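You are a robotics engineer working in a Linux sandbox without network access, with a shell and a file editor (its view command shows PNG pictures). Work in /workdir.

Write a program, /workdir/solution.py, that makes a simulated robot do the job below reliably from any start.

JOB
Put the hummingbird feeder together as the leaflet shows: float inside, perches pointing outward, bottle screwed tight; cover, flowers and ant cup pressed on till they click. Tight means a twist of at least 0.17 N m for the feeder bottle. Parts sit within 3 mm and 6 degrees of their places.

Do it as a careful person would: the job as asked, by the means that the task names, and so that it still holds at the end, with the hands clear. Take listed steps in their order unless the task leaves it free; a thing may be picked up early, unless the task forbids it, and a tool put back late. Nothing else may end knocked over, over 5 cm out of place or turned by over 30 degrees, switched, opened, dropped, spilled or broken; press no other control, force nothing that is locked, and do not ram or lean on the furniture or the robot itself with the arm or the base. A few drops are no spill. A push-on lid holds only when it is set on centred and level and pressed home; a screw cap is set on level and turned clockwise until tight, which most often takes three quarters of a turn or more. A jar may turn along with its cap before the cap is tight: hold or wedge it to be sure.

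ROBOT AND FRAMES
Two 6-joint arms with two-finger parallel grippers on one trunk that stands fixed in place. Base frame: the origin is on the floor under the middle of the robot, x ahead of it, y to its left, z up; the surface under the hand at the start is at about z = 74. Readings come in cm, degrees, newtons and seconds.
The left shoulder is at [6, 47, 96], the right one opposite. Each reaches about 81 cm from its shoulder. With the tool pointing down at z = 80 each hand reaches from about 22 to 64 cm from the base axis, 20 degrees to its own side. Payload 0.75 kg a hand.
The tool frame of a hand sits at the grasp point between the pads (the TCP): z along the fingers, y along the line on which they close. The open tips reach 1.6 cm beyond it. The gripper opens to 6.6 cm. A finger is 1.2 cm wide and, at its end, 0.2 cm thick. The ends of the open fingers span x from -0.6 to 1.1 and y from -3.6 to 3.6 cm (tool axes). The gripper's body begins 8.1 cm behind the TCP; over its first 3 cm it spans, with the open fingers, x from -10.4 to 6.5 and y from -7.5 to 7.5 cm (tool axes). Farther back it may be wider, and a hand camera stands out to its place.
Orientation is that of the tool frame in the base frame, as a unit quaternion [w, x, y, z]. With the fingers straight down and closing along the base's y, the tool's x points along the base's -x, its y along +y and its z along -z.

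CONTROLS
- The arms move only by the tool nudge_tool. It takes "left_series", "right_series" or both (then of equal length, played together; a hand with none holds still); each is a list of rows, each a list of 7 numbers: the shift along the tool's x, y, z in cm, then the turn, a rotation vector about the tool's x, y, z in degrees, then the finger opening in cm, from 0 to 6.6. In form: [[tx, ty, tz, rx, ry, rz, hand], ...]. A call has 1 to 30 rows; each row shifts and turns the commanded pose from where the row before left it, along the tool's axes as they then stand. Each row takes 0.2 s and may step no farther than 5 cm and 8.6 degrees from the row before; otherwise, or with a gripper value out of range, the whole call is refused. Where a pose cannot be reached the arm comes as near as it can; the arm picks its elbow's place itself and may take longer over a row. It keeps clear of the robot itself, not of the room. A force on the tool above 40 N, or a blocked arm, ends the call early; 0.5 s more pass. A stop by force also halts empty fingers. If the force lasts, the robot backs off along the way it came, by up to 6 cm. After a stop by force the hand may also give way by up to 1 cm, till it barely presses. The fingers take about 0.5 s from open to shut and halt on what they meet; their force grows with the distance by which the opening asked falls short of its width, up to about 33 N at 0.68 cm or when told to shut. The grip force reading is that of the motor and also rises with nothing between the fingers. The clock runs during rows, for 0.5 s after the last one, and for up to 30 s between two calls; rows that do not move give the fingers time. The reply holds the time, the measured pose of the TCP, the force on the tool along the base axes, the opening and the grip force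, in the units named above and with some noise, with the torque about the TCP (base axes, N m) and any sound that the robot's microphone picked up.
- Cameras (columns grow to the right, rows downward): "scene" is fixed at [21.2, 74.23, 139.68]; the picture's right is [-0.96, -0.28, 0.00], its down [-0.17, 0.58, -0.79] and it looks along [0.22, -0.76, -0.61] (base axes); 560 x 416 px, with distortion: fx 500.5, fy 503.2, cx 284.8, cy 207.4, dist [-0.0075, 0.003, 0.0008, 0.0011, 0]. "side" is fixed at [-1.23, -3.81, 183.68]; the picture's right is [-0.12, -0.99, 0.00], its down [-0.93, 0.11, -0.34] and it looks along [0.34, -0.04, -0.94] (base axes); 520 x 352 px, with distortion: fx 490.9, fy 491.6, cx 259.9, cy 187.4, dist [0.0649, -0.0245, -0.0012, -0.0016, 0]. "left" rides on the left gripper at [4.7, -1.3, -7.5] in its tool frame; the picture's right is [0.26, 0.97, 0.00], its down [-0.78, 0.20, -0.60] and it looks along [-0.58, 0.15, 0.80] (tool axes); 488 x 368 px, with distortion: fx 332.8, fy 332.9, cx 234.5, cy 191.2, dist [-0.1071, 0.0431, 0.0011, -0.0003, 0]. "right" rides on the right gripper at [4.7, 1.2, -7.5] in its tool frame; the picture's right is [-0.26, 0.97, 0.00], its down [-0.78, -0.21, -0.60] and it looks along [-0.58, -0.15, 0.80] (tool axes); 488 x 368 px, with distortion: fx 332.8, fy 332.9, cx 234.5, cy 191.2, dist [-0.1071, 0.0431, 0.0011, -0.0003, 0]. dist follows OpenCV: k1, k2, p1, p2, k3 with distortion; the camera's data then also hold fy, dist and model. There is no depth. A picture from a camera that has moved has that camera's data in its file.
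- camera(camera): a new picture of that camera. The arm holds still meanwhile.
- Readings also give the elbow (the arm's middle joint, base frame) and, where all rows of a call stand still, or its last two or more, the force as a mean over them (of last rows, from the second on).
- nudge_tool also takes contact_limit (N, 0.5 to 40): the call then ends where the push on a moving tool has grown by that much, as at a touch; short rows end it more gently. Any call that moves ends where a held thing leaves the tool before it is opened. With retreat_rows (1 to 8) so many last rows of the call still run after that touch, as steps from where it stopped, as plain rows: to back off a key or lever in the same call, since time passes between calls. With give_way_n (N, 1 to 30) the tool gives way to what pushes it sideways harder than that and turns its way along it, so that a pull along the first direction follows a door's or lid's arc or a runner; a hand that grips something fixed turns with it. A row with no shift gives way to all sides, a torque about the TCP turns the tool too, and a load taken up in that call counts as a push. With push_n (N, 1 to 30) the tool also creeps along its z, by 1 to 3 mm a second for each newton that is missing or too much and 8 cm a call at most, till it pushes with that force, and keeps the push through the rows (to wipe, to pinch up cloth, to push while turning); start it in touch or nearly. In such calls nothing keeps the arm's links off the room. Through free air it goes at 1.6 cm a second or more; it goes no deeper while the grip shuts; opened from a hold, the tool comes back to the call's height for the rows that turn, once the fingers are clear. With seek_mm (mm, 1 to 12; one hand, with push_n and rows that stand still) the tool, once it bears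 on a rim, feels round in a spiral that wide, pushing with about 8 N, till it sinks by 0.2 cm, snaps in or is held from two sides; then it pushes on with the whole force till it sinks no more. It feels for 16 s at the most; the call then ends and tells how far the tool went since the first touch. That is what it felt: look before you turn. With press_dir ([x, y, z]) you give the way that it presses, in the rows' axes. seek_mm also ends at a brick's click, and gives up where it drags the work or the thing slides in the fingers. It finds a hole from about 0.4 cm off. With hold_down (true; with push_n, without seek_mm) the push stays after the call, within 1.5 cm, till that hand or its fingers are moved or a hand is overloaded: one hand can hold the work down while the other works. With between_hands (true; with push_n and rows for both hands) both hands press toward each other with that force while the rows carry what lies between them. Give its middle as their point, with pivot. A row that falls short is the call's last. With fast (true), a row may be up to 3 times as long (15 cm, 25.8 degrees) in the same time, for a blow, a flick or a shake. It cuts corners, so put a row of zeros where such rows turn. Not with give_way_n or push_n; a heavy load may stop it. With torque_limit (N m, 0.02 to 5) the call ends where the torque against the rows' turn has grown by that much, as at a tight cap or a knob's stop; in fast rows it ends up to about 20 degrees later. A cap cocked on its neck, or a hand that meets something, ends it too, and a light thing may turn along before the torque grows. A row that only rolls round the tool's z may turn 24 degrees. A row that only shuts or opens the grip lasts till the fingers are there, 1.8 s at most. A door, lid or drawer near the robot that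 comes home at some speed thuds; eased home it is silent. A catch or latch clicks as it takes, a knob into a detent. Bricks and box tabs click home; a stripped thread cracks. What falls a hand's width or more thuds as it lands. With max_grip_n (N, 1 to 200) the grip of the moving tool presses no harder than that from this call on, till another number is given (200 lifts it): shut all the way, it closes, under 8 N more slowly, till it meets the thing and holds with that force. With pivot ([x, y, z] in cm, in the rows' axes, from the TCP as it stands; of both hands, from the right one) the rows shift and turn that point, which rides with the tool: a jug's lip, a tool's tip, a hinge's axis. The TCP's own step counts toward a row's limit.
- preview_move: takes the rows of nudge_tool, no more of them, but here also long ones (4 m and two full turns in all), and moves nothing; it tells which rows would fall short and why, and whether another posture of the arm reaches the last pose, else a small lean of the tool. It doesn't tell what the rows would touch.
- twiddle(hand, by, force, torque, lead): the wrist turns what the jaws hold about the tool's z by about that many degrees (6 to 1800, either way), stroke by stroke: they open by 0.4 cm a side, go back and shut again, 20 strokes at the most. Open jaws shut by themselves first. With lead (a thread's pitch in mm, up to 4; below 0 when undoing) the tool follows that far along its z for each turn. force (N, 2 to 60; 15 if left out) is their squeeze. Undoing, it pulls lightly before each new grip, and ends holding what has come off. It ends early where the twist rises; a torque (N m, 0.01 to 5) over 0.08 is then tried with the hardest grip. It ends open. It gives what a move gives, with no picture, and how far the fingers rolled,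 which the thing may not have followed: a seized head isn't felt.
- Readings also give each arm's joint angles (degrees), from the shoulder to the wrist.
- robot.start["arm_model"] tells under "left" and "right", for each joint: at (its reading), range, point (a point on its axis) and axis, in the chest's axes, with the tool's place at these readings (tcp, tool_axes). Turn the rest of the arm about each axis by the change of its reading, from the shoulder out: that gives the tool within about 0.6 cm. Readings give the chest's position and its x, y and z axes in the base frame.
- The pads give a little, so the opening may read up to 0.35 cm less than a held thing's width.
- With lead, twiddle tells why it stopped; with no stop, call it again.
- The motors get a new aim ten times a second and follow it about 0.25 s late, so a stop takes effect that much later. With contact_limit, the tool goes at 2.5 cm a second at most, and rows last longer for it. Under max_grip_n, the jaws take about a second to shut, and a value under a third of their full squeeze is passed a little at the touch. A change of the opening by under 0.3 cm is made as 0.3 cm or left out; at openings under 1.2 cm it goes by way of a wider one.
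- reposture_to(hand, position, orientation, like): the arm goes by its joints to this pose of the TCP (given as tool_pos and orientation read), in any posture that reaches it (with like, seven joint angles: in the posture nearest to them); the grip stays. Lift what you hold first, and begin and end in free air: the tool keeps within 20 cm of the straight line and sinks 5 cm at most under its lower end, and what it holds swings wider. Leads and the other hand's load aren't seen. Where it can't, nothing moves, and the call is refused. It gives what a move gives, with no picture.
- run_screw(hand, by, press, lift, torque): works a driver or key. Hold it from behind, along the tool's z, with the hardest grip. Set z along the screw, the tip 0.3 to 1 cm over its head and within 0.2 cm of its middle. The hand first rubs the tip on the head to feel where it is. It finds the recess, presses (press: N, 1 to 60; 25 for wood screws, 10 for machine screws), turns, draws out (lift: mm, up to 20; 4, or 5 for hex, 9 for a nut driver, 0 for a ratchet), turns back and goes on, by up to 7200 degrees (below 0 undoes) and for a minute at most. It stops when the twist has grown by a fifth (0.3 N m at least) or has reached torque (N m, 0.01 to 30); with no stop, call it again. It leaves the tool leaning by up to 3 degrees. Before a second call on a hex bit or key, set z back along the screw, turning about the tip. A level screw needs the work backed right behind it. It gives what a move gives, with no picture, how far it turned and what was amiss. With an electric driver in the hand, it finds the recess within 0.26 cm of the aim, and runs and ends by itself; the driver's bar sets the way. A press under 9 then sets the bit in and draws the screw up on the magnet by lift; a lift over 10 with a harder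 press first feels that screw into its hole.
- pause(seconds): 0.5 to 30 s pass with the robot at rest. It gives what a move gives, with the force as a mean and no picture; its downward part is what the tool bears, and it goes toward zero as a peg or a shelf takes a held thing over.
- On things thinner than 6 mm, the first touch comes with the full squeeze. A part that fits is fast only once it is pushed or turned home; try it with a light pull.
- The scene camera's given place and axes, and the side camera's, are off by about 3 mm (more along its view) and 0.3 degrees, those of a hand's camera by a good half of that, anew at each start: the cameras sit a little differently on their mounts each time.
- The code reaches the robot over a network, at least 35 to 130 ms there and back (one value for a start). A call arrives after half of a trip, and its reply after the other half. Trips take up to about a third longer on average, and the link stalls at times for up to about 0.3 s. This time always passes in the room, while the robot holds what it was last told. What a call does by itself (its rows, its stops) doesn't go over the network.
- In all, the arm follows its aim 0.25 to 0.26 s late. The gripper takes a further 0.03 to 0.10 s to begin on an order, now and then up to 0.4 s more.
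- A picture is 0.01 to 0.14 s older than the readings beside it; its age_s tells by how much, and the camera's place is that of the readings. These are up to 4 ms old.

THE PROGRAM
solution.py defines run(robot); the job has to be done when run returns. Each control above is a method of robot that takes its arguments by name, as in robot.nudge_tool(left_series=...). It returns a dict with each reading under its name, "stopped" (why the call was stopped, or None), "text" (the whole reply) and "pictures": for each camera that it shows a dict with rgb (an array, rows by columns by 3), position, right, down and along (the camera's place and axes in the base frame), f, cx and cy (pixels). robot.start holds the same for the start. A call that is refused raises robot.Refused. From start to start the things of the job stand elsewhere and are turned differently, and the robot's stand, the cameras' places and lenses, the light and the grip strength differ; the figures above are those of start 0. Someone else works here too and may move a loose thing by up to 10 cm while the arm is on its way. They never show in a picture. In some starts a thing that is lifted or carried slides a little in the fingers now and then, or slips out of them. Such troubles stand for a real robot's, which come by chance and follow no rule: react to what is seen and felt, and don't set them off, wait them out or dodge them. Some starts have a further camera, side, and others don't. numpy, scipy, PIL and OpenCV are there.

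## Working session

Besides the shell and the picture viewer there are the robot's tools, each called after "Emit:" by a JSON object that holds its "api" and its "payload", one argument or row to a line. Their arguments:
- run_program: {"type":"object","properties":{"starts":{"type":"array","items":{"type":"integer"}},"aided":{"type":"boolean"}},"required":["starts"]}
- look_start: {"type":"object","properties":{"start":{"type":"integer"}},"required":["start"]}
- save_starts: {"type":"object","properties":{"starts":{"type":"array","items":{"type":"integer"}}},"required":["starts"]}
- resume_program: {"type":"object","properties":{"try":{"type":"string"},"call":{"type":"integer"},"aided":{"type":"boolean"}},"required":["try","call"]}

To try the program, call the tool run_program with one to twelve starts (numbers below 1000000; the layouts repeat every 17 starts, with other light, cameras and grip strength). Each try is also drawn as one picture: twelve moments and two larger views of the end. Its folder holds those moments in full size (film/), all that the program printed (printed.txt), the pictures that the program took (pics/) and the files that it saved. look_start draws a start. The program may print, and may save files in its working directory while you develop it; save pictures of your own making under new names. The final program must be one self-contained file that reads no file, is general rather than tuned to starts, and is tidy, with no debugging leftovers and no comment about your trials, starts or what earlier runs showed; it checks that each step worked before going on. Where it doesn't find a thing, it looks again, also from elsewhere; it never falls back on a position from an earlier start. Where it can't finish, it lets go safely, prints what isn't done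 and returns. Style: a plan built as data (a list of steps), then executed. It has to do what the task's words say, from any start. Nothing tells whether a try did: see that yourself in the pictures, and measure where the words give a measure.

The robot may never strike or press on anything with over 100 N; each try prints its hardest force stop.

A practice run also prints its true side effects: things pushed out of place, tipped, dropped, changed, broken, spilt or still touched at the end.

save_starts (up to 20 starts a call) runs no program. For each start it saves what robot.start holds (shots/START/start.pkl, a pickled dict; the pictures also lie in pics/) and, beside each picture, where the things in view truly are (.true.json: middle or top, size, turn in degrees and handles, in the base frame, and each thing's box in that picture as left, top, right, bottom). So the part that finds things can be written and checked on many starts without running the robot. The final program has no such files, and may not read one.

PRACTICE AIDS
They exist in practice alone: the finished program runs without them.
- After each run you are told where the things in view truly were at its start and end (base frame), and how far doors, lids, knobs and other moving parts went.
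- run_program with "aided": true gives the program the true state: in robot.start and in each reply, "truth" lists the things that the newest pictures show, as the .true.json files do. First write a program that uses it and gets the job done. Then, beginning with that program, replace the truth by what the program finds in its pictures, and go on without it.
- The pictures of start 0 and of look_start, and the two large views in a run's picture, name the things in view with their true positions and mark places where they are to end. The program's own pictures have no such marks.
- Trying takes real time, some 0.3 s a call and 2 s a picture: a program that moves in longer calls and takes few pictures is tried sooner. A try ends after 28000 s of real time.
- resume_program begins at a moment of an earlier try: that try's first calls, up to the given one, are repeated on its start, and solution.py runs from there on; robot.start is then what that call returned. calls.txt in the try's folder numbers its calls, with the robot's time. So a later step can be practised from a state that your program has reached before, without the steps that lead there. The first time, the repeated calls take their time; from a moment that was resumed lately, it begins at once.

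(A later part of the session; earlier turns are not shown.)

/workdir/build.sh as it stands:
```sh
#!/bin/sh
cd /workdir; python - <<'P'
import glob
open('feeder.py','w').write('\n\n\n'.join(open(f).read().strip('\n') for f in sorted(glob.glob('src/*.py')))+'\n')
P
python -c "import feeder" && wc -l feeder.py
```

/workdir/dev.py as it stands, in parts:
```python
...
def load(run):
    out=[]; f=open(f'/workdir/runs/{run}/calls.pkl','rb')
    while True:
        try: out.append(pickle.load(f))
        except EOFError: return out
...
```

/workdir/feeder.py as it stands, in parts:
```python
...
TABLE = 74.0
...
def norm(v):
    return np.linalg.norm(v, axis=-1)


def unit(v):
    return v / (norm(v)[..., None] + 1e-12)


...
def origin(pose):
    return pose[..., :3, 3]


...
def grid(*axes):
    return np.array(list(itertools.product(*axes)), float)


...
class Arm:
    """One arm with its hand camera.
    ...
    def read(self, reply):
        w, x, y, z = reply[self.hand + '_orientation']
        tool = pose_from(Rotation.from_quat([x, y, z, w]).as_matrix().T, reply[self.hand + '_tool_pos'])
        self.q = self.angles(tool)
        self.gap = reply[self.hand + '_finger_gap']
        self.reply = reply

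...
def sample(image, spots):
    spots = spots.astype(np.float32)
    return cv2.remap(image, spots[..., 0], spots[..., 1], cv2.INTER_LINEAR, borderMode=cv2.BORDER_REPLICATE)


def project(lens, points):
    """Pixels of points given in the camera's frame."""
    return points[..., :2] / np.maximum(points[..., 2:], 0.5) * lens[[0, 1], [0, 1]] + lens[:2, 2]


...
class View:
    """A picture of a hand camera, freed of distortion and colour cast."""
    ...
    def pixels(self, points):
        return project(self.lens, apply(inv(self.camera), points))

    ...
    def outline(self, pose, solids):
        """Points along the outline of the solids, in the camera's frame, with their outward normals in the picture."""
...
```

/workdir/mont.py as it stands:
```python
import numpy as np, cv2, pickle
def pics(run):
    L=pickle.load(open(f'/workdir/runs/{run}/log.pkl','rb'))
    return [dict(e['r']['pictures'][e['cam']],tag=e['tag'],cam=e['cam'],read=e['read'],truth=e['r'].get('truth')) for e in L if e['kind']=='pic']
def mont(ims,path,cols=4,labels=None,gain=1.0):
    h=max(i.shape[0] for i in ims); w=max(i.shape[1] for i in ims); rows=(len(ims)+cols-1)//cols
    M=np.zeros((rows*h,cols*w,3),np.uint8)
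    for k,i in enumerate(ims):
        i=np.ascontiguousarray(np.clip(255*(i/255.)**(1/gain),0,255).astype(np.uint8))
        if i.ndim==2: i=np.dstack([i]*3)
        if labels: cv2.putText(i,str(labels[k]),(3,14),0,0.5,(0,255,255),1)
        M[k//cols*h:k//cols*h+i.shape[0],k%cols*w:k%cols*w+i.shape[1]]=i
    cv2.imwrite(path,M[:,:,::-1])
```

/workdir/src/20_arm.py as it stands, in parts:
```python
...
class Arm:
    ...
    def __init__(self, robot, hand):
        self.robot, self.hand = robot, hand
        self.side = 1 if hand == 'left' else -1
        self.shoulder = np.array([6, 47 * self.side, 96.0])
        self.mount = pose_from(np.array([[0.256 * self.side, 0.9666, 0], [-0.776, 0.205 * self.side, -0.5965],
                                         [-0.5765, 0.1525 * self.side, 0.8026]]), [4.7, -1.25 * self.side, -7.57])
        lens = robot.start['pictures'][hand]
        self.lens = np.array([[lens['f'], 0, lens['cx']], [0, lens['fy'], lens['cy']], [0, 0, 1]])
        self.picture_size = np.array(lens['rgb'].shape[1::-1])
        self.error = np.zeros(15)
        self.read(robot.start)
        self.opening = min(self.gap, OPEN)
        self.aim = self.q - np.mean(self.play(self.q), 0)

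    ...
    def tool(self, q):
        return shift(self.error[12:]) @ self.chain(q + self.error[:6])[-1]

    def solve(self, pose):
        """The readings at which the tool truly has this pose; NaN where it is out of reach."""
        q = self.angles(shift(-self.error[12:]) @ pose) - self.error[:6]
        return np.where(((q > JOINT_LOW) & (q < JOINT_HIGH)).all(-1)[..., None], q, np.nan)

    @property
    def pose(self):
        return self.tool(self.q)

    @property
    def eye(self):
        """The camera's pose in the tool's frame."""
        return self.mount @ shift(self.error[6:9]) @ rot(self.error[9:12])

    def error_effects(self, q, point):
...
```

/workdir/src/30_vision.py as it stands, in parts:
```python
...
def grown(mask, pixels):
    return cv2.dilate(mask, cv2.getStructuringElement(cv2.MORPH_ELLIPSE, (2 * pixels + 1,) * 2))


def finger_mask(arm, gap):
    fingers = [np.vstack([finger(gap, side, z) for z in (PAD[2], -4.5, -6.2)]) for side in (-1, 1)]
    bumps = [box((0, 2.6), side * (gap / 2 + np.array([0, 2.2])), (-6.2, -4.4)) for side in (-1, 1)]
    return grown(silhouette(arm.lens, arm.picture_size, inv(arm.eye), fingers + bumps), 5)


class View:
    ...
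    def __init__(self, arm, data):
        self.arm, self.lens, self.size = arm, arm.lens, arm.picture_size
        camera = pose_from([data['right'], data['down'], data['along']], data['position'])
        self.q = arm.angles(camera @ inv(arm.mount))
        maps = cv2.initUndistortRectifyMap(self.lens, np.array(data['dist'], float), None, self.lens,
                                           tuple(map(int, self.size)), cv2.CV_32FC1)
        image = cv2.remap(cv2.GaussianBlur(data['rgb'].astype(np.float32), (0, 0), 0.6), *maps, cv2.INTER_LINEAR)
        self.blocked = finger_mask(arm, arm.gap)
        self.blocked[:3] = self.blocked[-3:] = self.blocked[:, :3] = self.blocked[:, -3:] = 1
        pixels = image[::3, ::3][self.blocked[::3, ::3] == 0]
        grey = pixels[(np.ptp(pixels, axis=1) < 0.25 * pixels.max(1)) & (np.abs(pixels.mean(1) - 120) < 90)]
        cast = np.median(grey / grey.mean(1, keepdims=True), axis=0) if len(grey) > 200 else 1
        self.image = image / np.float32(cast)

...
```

```bash
cd /workdir; cat runs/006_start5/log.txt | cut -c1-190; for s in 0 1 7 8 9 11 12 15 16; do grep -v "left 0\|right 0" runs/006_start$s/log.txt | grep -v "swept" | cut -c1-150| tr '\n' ' '; echo; done; ls runs/006_start5/pics | head -5; python - <<'E'
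import sys; sys.path.insert(0,'/workdir')
from dev import *
for s in (5,12,16,0,1):
    prev={}
    for n,name,k,q,tag in load(f'006_start{s}'):
        for t in q.get('truth') or []:
            if t['name'] in('feeder leaflet','ant cup','feeder float') and name=='camera':
                if prev.get(t['name'])!=t['centre']: print(s,n,tag,t['name'],t['centre'],t['yaw'])
                prev[t['name']]=t['centre']
E
```

```text
[36 t=50 cpu=1] swept
[38 t=54 cpu=1] left 0.93 0.91 240 [ 0.36 -0.56  0.96 -2.22  1.25  2.28] [-0.    0.24 -0.04  2.38 -0.85 -0.25  0.   -0.    0.   -0.01  0.01  0.01]
[40 t=57 cpu=1] left 0.95 0.94 303 [-0.17 -0.31  0.   -0.56 -0.45 -0.47] [-0.    0.26 -0.1   2.81 -0.2   0.6   0.    0.03 -0.02  0.02 -0.01 -0.  ]
[42 t=60 cpu=1] left 0.96 0.96 290 [-0.06  0.23 -0.1   0.11  0.   -0.2 ] [-0.01  0.5  -0.55  2.74  0.01  0.48  0.12  0.07  0.01 -0.03  0.04  0.01]
[44 t=62 cpu=1] left 0.92 0.89 230 [-0.02 -0.05  0.02 -0.04 -0.02 -0.14] [-0.01  0.64 -0.72  2.82  0.16  0.47  0.1   0.08 -0.05 -0.07  0.01 -0.01]
[46 t=68 cpu=1] left 0.95 0.94 265 [ 0.17 -0.08  0.08 -0.1  -0.15 -0.01] [ 0.03  0.58 -0.57  2.66  0.21  0.54  0.15  0.11 -0.1  -0.09  0.1   0.05]
[48 t=71 cpu=1] left 0.93 0.91 284 [-0.01  0.11  0.09 -0.19  0.42  0.02] [ 0.28  0.37 -0.33  2.56  0.05  0.43  0.16  0.08  0.   -0.03  0.05  0.01]
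[50 t=75 cpu=1] left 0.95 0.95 275 [ 0.02  0.01  0.   -0.08  0.14 -0.05] [ 0.29  0.37 -0.34  2.56  0.05  0.44  0.17  0.08  0.   -0.03  0.05  0.01]
[53 t=85 cpu=2] right 0.94 0.93 254 [-0.73 -1.17 -0.28  0.82  1.12 -4.05] [ 0.43 -0.34  0.03 -0.98  0.2  -2.32 -0.   -0.   -0.    0.    0.01 -0.01]
[55 t=91 cpu=2] right 0.95 0.93 250 [ 0.25 -0.24  0.14  0.34  0.04 -0.29] [ 0.54 -0.47  0.49 -1.04 -0.23 -2.31 -0.12 -0.   -0.08 -0.01  0.03  0.02]
[58 t=102 cpu=2] right 0.94 0.92 247 [-0.27  0.01 -0.04 -0.09 -0.05 -0.12] [ 0.5  -0.09  0.17 -1.11 -0.34 -2.31 -0.    0.08 -0.24 -0.01  0.06  0.02]
[60 t=104 cpu=2] right 0.94 0.93 259 [-0.05  0.07  0.06  0.08  0.08  0.03] [ 0.56 -0.01 -0.   -1.25 -0.35 -2.34 -0.01  0.07 -0.13 -0.03  0.04  0.01]
[62 t=106 cpu=2] right 0.95 0.94 268 [-0.1  -0.07 -0.02  0.16 -0.09  0.03] [ 0.51 -0.14  0.21 -1.25 -0.39 -2.53  0.02  0.1  -0.15  0.01 -0.04 -0.05]
[64 t=108 cpu=2] right 0.93 0.91 240 [ 0.04 -0.02  0.01  0.01  0.07 -0.07] [ 0.5  -0.13  0.21 -1.21 -0.38 -2.54  0.01  0.1  -0.18  0.01 -0.03 -0.04]
[66 t=114 cpu=2] right 0.95 0.95 250 [ 0.09  0.11 -0.05  0.18 -0.38 -0.02] [ 0.49 -0.17  0.32 -1.21 -0.4  -2.53  0.    0.11 -0.22  0.01  0.01 -0.02]
[66 t=114 cpu=2] base [ 0.04 -0.08  0.01 -0.1   0.07  0.17]
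[107 t=176 cpu=3] done
[66 t=114 cpu=2] base [-0.08  0.48  0.02 -0.06 -0.14  1.45] [107 t=178 cpu=4] done 
[65 t=102 cpu=2] base [ 0.26  0.19  0.02  0.09 -0.14  0.29] [106 t=159 cpu=3] done 
[65 t=108 cpu=2] base [-0.26  0.2   0.01  0.05 -0.16  0.26] [106 t=174 cpu=3] done 
[66 t=110 cpu=2] base [-0.34  0.07  0.01 -0.06 -0.11  0.68] [107 t=169 cpu=3] done 
[66 t=109 cpu=2] base [-0.12  0.5  -0.    0.11 -0.    0.5 ] [107 t=172 cpu=3] done 
[65 t=104 cpu=2] base [-0.59  0.16 -0.02  0.09  0.12  0.5 ] [106 t=163 cpu=4] done 
[67 t=113 cpu=2] base [-0.07 -0.36  0.01 -0.04 -0.06 -0.72] [108 t=176 cpu=3] done 
[65 t=115 cpu=2] base [ 0.05 -0.15  0.01 -0.01 -0.13 -0.78] [68 t=122 cpu=2] perch the right arm was stopped: out of reach [105 t=172 cpu=3] done 
[65 t=112 cpu=2] base [-0.01  0.28 -0.01  0.07 -0.03  0.84] [106 t=176 cpu=3] done 
000_left.json
000_left.png
000_right.json
000_right.png
000_scene.json
5 4 sweep feeder float [41.6, 22.5, 74.9] -140.0
5 4 sweep ant cup [57.8, -34.9, 75.9] -175.0
5 12 sweep feeder leaflet [75.3, 10.6, 87.3] -90.0
12 4 sweep feeder float [37.9, 20.1, 74.9] -156.0
12 4 sweep ant cup [53.1, -29.4, 75.9] 95.0
12 12 sweep feeder leaflet [74.5, 4.8, 87.3] -85.0
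16 4 sweep feeder float [21.9, 28.3, 74.9] 21.0
16 4 sweep ant cup [40.6, -16.4, 75.9] -3.0
16 6 sweep feeder leaflet [59.5, 19.7, 87.3] -88.0
0 4 sweep feeder float [41.9, 9.2, 74.9] 128.0
0 4 sweep ant cup [56.1, -32.6, 75.9] 24.0
0 12 sweep feeder leaflet [71.1, -5.8, 87.3] -92.0
0 76 ant cup ant cup [46.6, -32.4, 75.9] 24.0
1 4 sweep feeder float [28.2, 27.6, 74.9] 3.0
1 4 sweep ant cup [41.9, -13.6, 75.9] -2.0
1 12 sweep feeder leaflet [66.9, 14.0, 87.3] -90.0
1 102 float feeder float [33.7, 22.3, 74.9] 10.0
```

```bash
cd /workdir
cat > data.py <<'E'
import os; os.environ['OMP_NUM_THREADS']=os.environ['OPENBLAS_NUM_THREADS']='1'
from dev import *
import feeder as F
from feeder import *
from mont import mont
import glob
RUNS=[f'006_start{s}' for s in (0,1,5,7,8,9,11,12,15,16)]
def views(run,tags=None,error=None):
    D=pickle.load(open(f'/workdir/runs/{run}/data.pkl','rb'))
    class R: start=D['start']
    arms={h:Arm(R,h) for h in('left','right')}
    for h in arms: arms[h].error=(error or D['error'])[h]
    files=sorted(f for f in glob.glob(f'/workdir/runs/{run}/pics/*.png') if not os.path.basename(f).startswith('000')); out=[]; i=0
    for n,name,k,q,tag in load(run):
        if name=='camera':
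            h=k['camera']; f=files[i]; i+=1
            if tags and tag not in tags: continue
            p=dict(q['pictures'][h],rgb=cv2.imread(f)[...,::-1]); v=View(arms[h],p); v.tag=tag; v.truth=q.get('truth') or []; v.n=n; v.rgb=p['rgb']; out.append(v)
        elif 'left_tool_pos' in q:
            for a in arms.values(): a.read(q)
    return out,D,arms
def show(v,g=.7): return np.uint8(np.clip(255*(np.maximum(v.image,0)/255)**g,0,255)).copy()
def overlay(im,v,pose,solids,col=(0,255,255),k=1):
    p,n=v.outline(pose,solids)
    for x,y in (project(v.lens,p)+.5)*k-.5:
        if 0<=y<im.shape[0]-1 and 0<=x<im.shape[1]-1: im[int(round(y)),int(round(x))]=col
E
python - <<'E'
from data import *
V,D,A=views(RUNS[5],['sweep'])
ims=[]
for v in V:
    im=show(v); e=cv2.morphologyEx(v.blocked,cv2.MORPH_GRADIENT,np.ones((2,2)))>0; im[e]=(0,255,255); ims.append(cv2.resize(im,None,fx=.62,fy=.62,interpolation=cv2.INTER_AREA))
mont(ims,'view/a.png',4)
E
```

```text
(no output)
```

View /workdir/view/a.png

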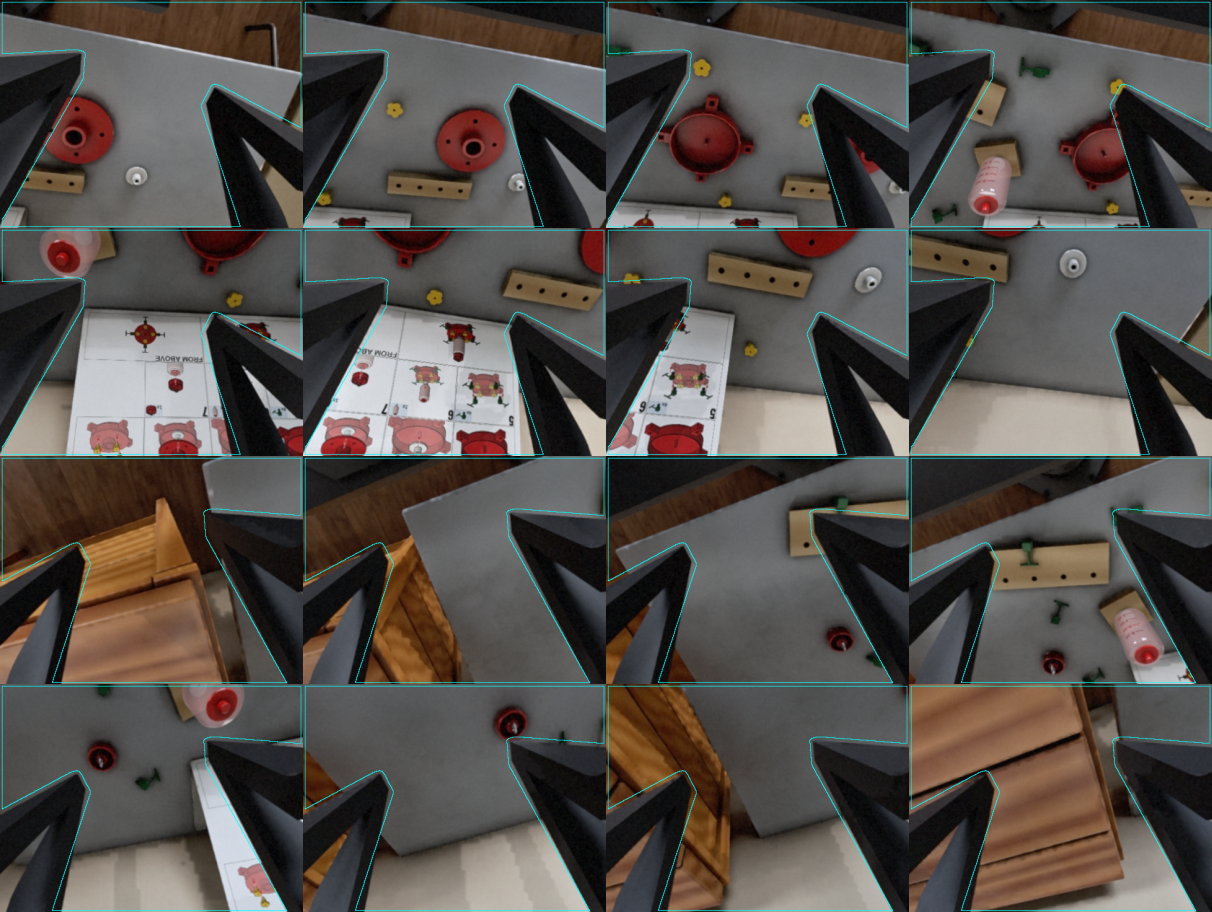

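```bash
cd /workdir; cat > o1.py <<'E'
from data import *
ims=[]
for run in RUNS[:9]:
    V,D,A=views(run,['sweep'])
    xs=np.arange(90,12,-.4); ys=np.arange(82,-82,-.4); G=grid(xs,ys,[74]).reshape(len(xs),len(ys),3)
    best=np.full(G.shape[:2],-9.); out=np.zeros(G.shape,np.float32)
    for v in V:
        u=v.pixels(G); ok=sample(v.blocked,u)==0; w=unit(origin(v.camera)-G)[...,2]; t=ok&(w>best); best[t]=w[t]; out[t]=sample(v.image,u)[t]
    im=np.uint8(np.clip(255*(out/255)**.7,0,255))
    for t in D['truth']:
        cv2.circle(im,(int((82-t['centre'][1])/.4),int((90-t['centre'][0])/.4)),1,(0,255,255),-1)
    ims.append(im)
mont(ims,'view/a.png',3,[r[9:] for r in RUNS])
E
python o1.py
```

```text
(no output)
```

View /workdir/view/a.png

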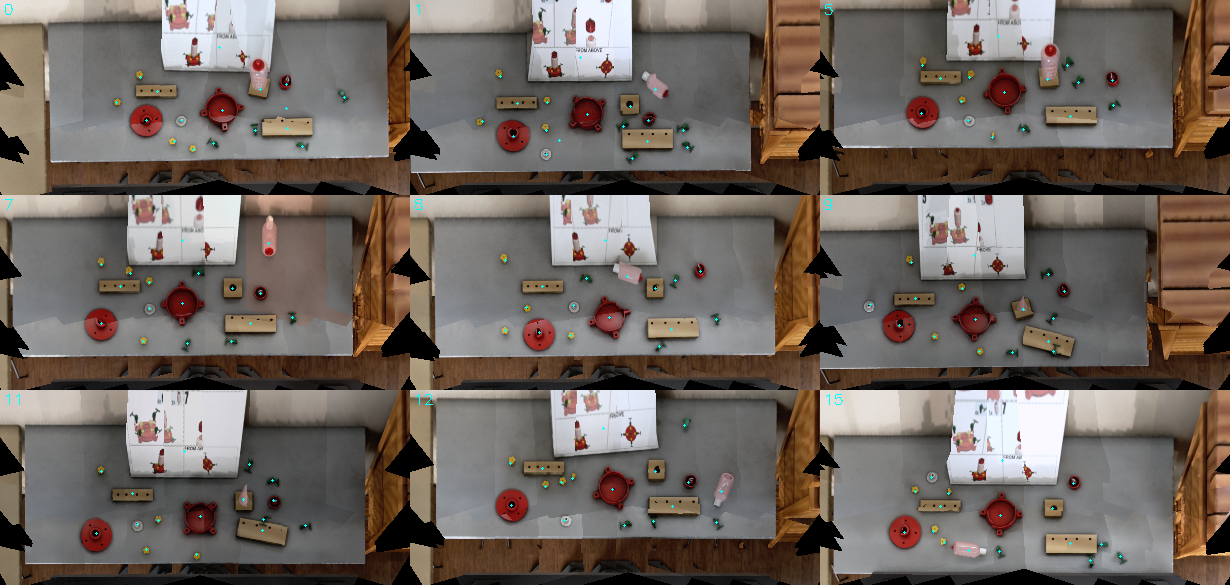

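```bash
cd /workdir; cat > o2.py <<'E'
from data import *
def height(run,idx,xs,ys):
    V,D,A=views(run,['sweep']); res=[]
    for z in np.arange(60,104,2):
        G=grid(xs,ys,[z]).reshape(len(xs),len(ys),3); S=[]
        for i in idx:
            v=V[i]; u=v.pixels(G); S.append((sample(v.image,u).mean(2),sample(v.blocked,u)==0))
        c=[]
        for (a,m),(b,n) in itertools.combinations(S,2):
            k=m&n
            if k.sum()>300: c.append(np.corrcoef(a[k],b[k])[0,1])
        res.append(f'{z}:{np.mean(c) if c else 0:.2f}')
    print(run,' '.join(res))
height(RUNS[5],[8,9,14,15],np.arange(25,72,.3),np.arange(-75,-52,.3))
height(RUNS[0],[0,1,6,7],np.arange(25,72,.3),np.arange(60,80,.3))
ims=[]
for s in (0,3,6,9,13,16):
    r=pickle.load(open(f'shots/{s}/start.pkl','rb'))['pictures']; ims.append(cv2.resize(r['scene']['rgb'],(400,297),interpolation=cv2.INTER_AREA))
mont(ims,'view/a.png',3,gain=1.6)
for run in RUNS:
    V,D,A=views(run,['sweep']); o=[]
    for h in A:
        c=[]
        for v in V:
            if v.arm.hand!=h: continue
            G=grid(np.arange(32,48,1.),np.arange(-45,55,1.),[74]); u=v.pixels(G)[:,None]; ok=sample(v.blocked,u)[:,0]==0
            if ok.sum()>60: p=sample(v.rgb.astype(np.float32),u)[ok,0]; c.append(np.r_[np.median(p/p.mean(1,keepdims=True),0),np.median(p)])
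        c=np.array(c); o+=[np.median(c,0),np.ptp(c,axis=0)]
    print(run,*o)
E
python o2.py
```

```text
006_start9 60:0.17 62:0.18 64:0.21 66:0.24 68:0.28 70:0.33 72:0.35 74:0.38 76:0.42 78:0.40 80:0.33 82:0.20 84:-0.01 86:-0.24 88:0.20 90:0.43 92:0.58 94:0.23 96:0.49 98:0.00 100:0.00 102:0.00
006_start0 60:0.16 62:0.14 64:0.12 66:0.10 68:0.08 70:0.12 72:0.28 74:0.27 76:0.01 78:-0.10 80:-0.02 82:0.05 84:-0.01 86:-0.17 88:-0.31 90:-0.90 92:0.00 94:0.00 96:0.00 98:0.00 100:0.00 102:0.00
006_start0 [  1.03   1.01   0.96 100.04] [ 0.08  0.04  0.06 27.46] [ 1.07  1.    0.92 90.  ] [ 0.02  0.01  0.02 21.  ]
006_start1 [ 1.05  1.03  0.92 56.99] [ 0.05  0.01  0.03 18.89] [  nan   nan   nan 64.19] [  nan   nan   nan 20.21]
006_start5 [ 1.06  1.02  0.92 92.19] [ 0.05  0.01  0.05 28.39] [ 1.07  1.02  0.91 88.83] [ 0.32  0.    0.33 28.46]
006_start7 [ 1.04  0.99  0.97 83.96] [ 0.03  0.01  0.03 34.25] [ 1.18  0.95  0.86 72.36] [ 0.04  0.01  0.03 24.64]
006_start8 [ 1.05  1.01  0.94 91.02] [ 0.05  0.01  0.04 37.19] [ 1.05  1.01  0.94 95.75] [ 0.04  0.01  0.04 23.99]
006_start9 [ 1.08  1.    0.93 48.84] [ 0.94  0.45  0.5  37.04] [ 1.06  1.01  0.93 58.5 ] [ 0.01  0.    0.01 11.48]
006_start11 [  nan   nan   nan 56.92] [  nan   nan   nan 19.96] [ 1.03  1.03  0.94 42.14] [ 0.23  0.01  0.16 13.47]
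006_start12 [ 1.05  1.01  0.94 96.07] [ 0.03  0.01  0.03 36.46] [ 1.04  1.03  0.94 83.2 ] [ 0.31  0.01  0.32 18.34]
006_start15 [ 1.14  1.01  0.86 76.41] [ 0.06  0.02  0.05 17.39] [ 1.01  1.03  0.96 92.99] [ 0.01  0.    0.01 10.83]
006_start16 [ 1.    1.01  0.99 51.9 ] [ 0.05  0.01  0.05 17.57] [ 1.01  1.01  0.98 57.82] [ 0.01  0.    0.01 11.71]/workdir/o2.py:27: RuntimeWarning: invalid value encountered in divide
  if ok.sum()>60: p=sample(v.rgb.astype(np.float32),u)[ok,0]; c.append(np.r_[np.median(p/p.mean(1,keepdims=True),0),np.median(p)])
```

View /workdir/view/a.png

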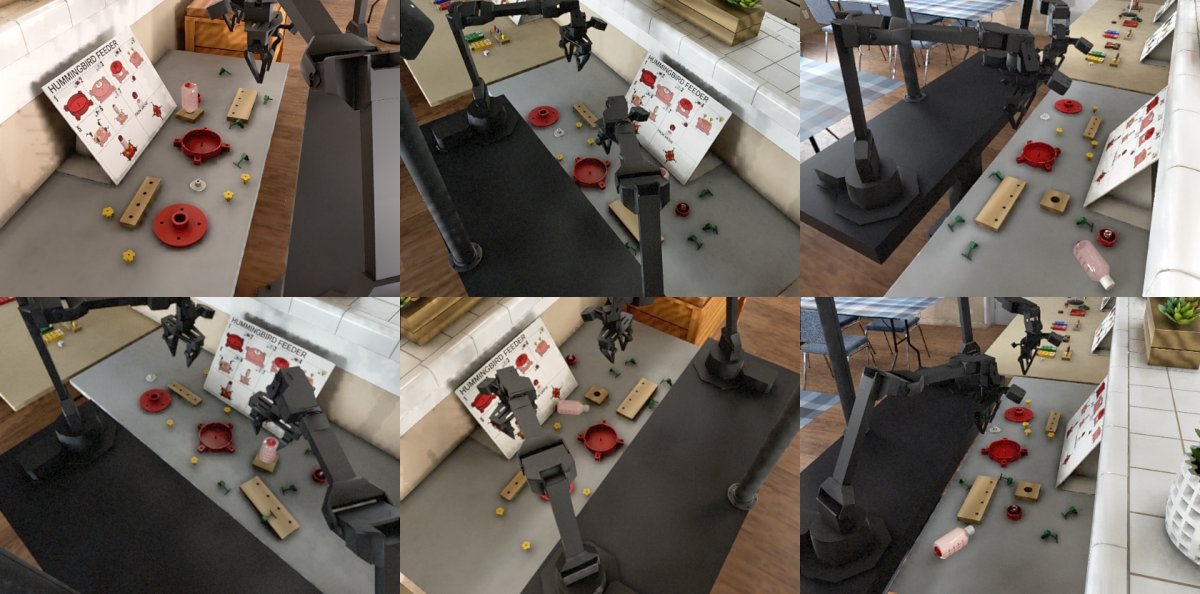

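```bash
cd /workdir; python - <<'E'
s=open('src/30_vision.py').read()
a=s.index("        image = cv2.remap(cv2.GaussianBlur"); b=s.index("    @property\n    def camera")
s=s[:a]+"""        self.image = cv2.remap(cv2.GaussianBlur(data['rgb'] / arm.cast, (0, 0), 0.6), *maps, cv2.INTER_LINEAR)
        self.blocked = finger_mask(arm, arm.gap)
        self.blocked[:3] = self.blocked[-3:] = self.blocked[:, :3] = self.blocked[:, -3:] = 1

"""+s[b:]
s+='''

def remove_cast(arm, views):
    """Balances a camera's colours so that the table in front of the robot is grey."""
    spots = grid(np.arange(32, 48), np.arange(-40, 50), [TABLE])[:, None]
    pixels = np.vstack([sample(view.image, view.pixels(spots))[sample(view.blocked, view.pixels(spots)) == 0]
                        for view in views]) + 1
    cast = np.median(pixels / pixels.mean(1, keepdims=True), axis=0)
    arm.cast = arm.cast * cast
    for view in views:
        view.image /= cast
'''
open('src/30_vision.py','w').write(s)
s=open('src/20_arm.py').read()
s=s.replace("        self.error = np.zeros(15)\n","        self.cast = np.ones(3, np.float32)\n        self.error = np.zeros(15)\n")
open('src/20_arm.py','w').write(s)
s=open('data.py').read()
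s=s.replace("if tags and tag not in tags: continue","if tags and tag not in tags and tag!='sweep': continue")
s=s.replace("    return out,D,arms","""    for a in arms.values():
        remove_cast(a,[v for v in out if v.arm is a and v.tag=='sweep'])
        for v in out:
            if v.arm is a and v.tag!='sweep': v.image/=a.cast
    return [v for v in out if not tags or v.tag in tags],D,arms""")
s+='''
def crop(v,c,r,size=100,im=None):
    u=v.pixels(np.array([c],float))[0]; k=size/2/(r*v.lens[0,0]/norm(np.array(c)-origin(v.camera)))
    return cv2.warpAffine(show(v) if im is None else im,np.c_[k*np.eye(2),size/2-k*u],(size,size),flags=cv2.INTER_CUBIC)
'''
open('data.py','w').write(s)
E
./build.sh; cat > o3.py <<'E'
from data import *
rows=[[] for _ in range(7)]
for run in RUNS:
    V,D,A=views(run)
    def pick(tag,name,k,r,skip=0):
        c=[]
        for v in V:
            if v.tag!=tag: continue
            for t in v.truth:
                if t['name']==name:
                    u=v.pixels(np.array([t['centre']])); u=np.clip(u[0],0,[487,367]).astype(int)
                    if not grown(v.blocked,12)[u[1],u[0]]: c.append((norm(t['centre']-origin(v.camera)),v,t))
        c.sort(key=lambda e:e[0]); 
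        rows[k].append(crop(c[skip][1],c[skip][2]['centre'],r,120) if c else np.zeros((120,120,3),np.uint8))
    pick('float','feeder float',0,3.5); pick('sweep','feeder float',1,3.5); pick('perch','feeder perch',2,3); pick('sweep','feeder perch',3,3,-1); pick('ant cup','ant cup',4,3.5); pick('bottle','feeder bottle',5,7.5); pick('flower','feeder flower',6,2)
mont(sum(rows,[]),'view/a.png',10)
E
python o3.py
```

```text
842 feeder.py
```

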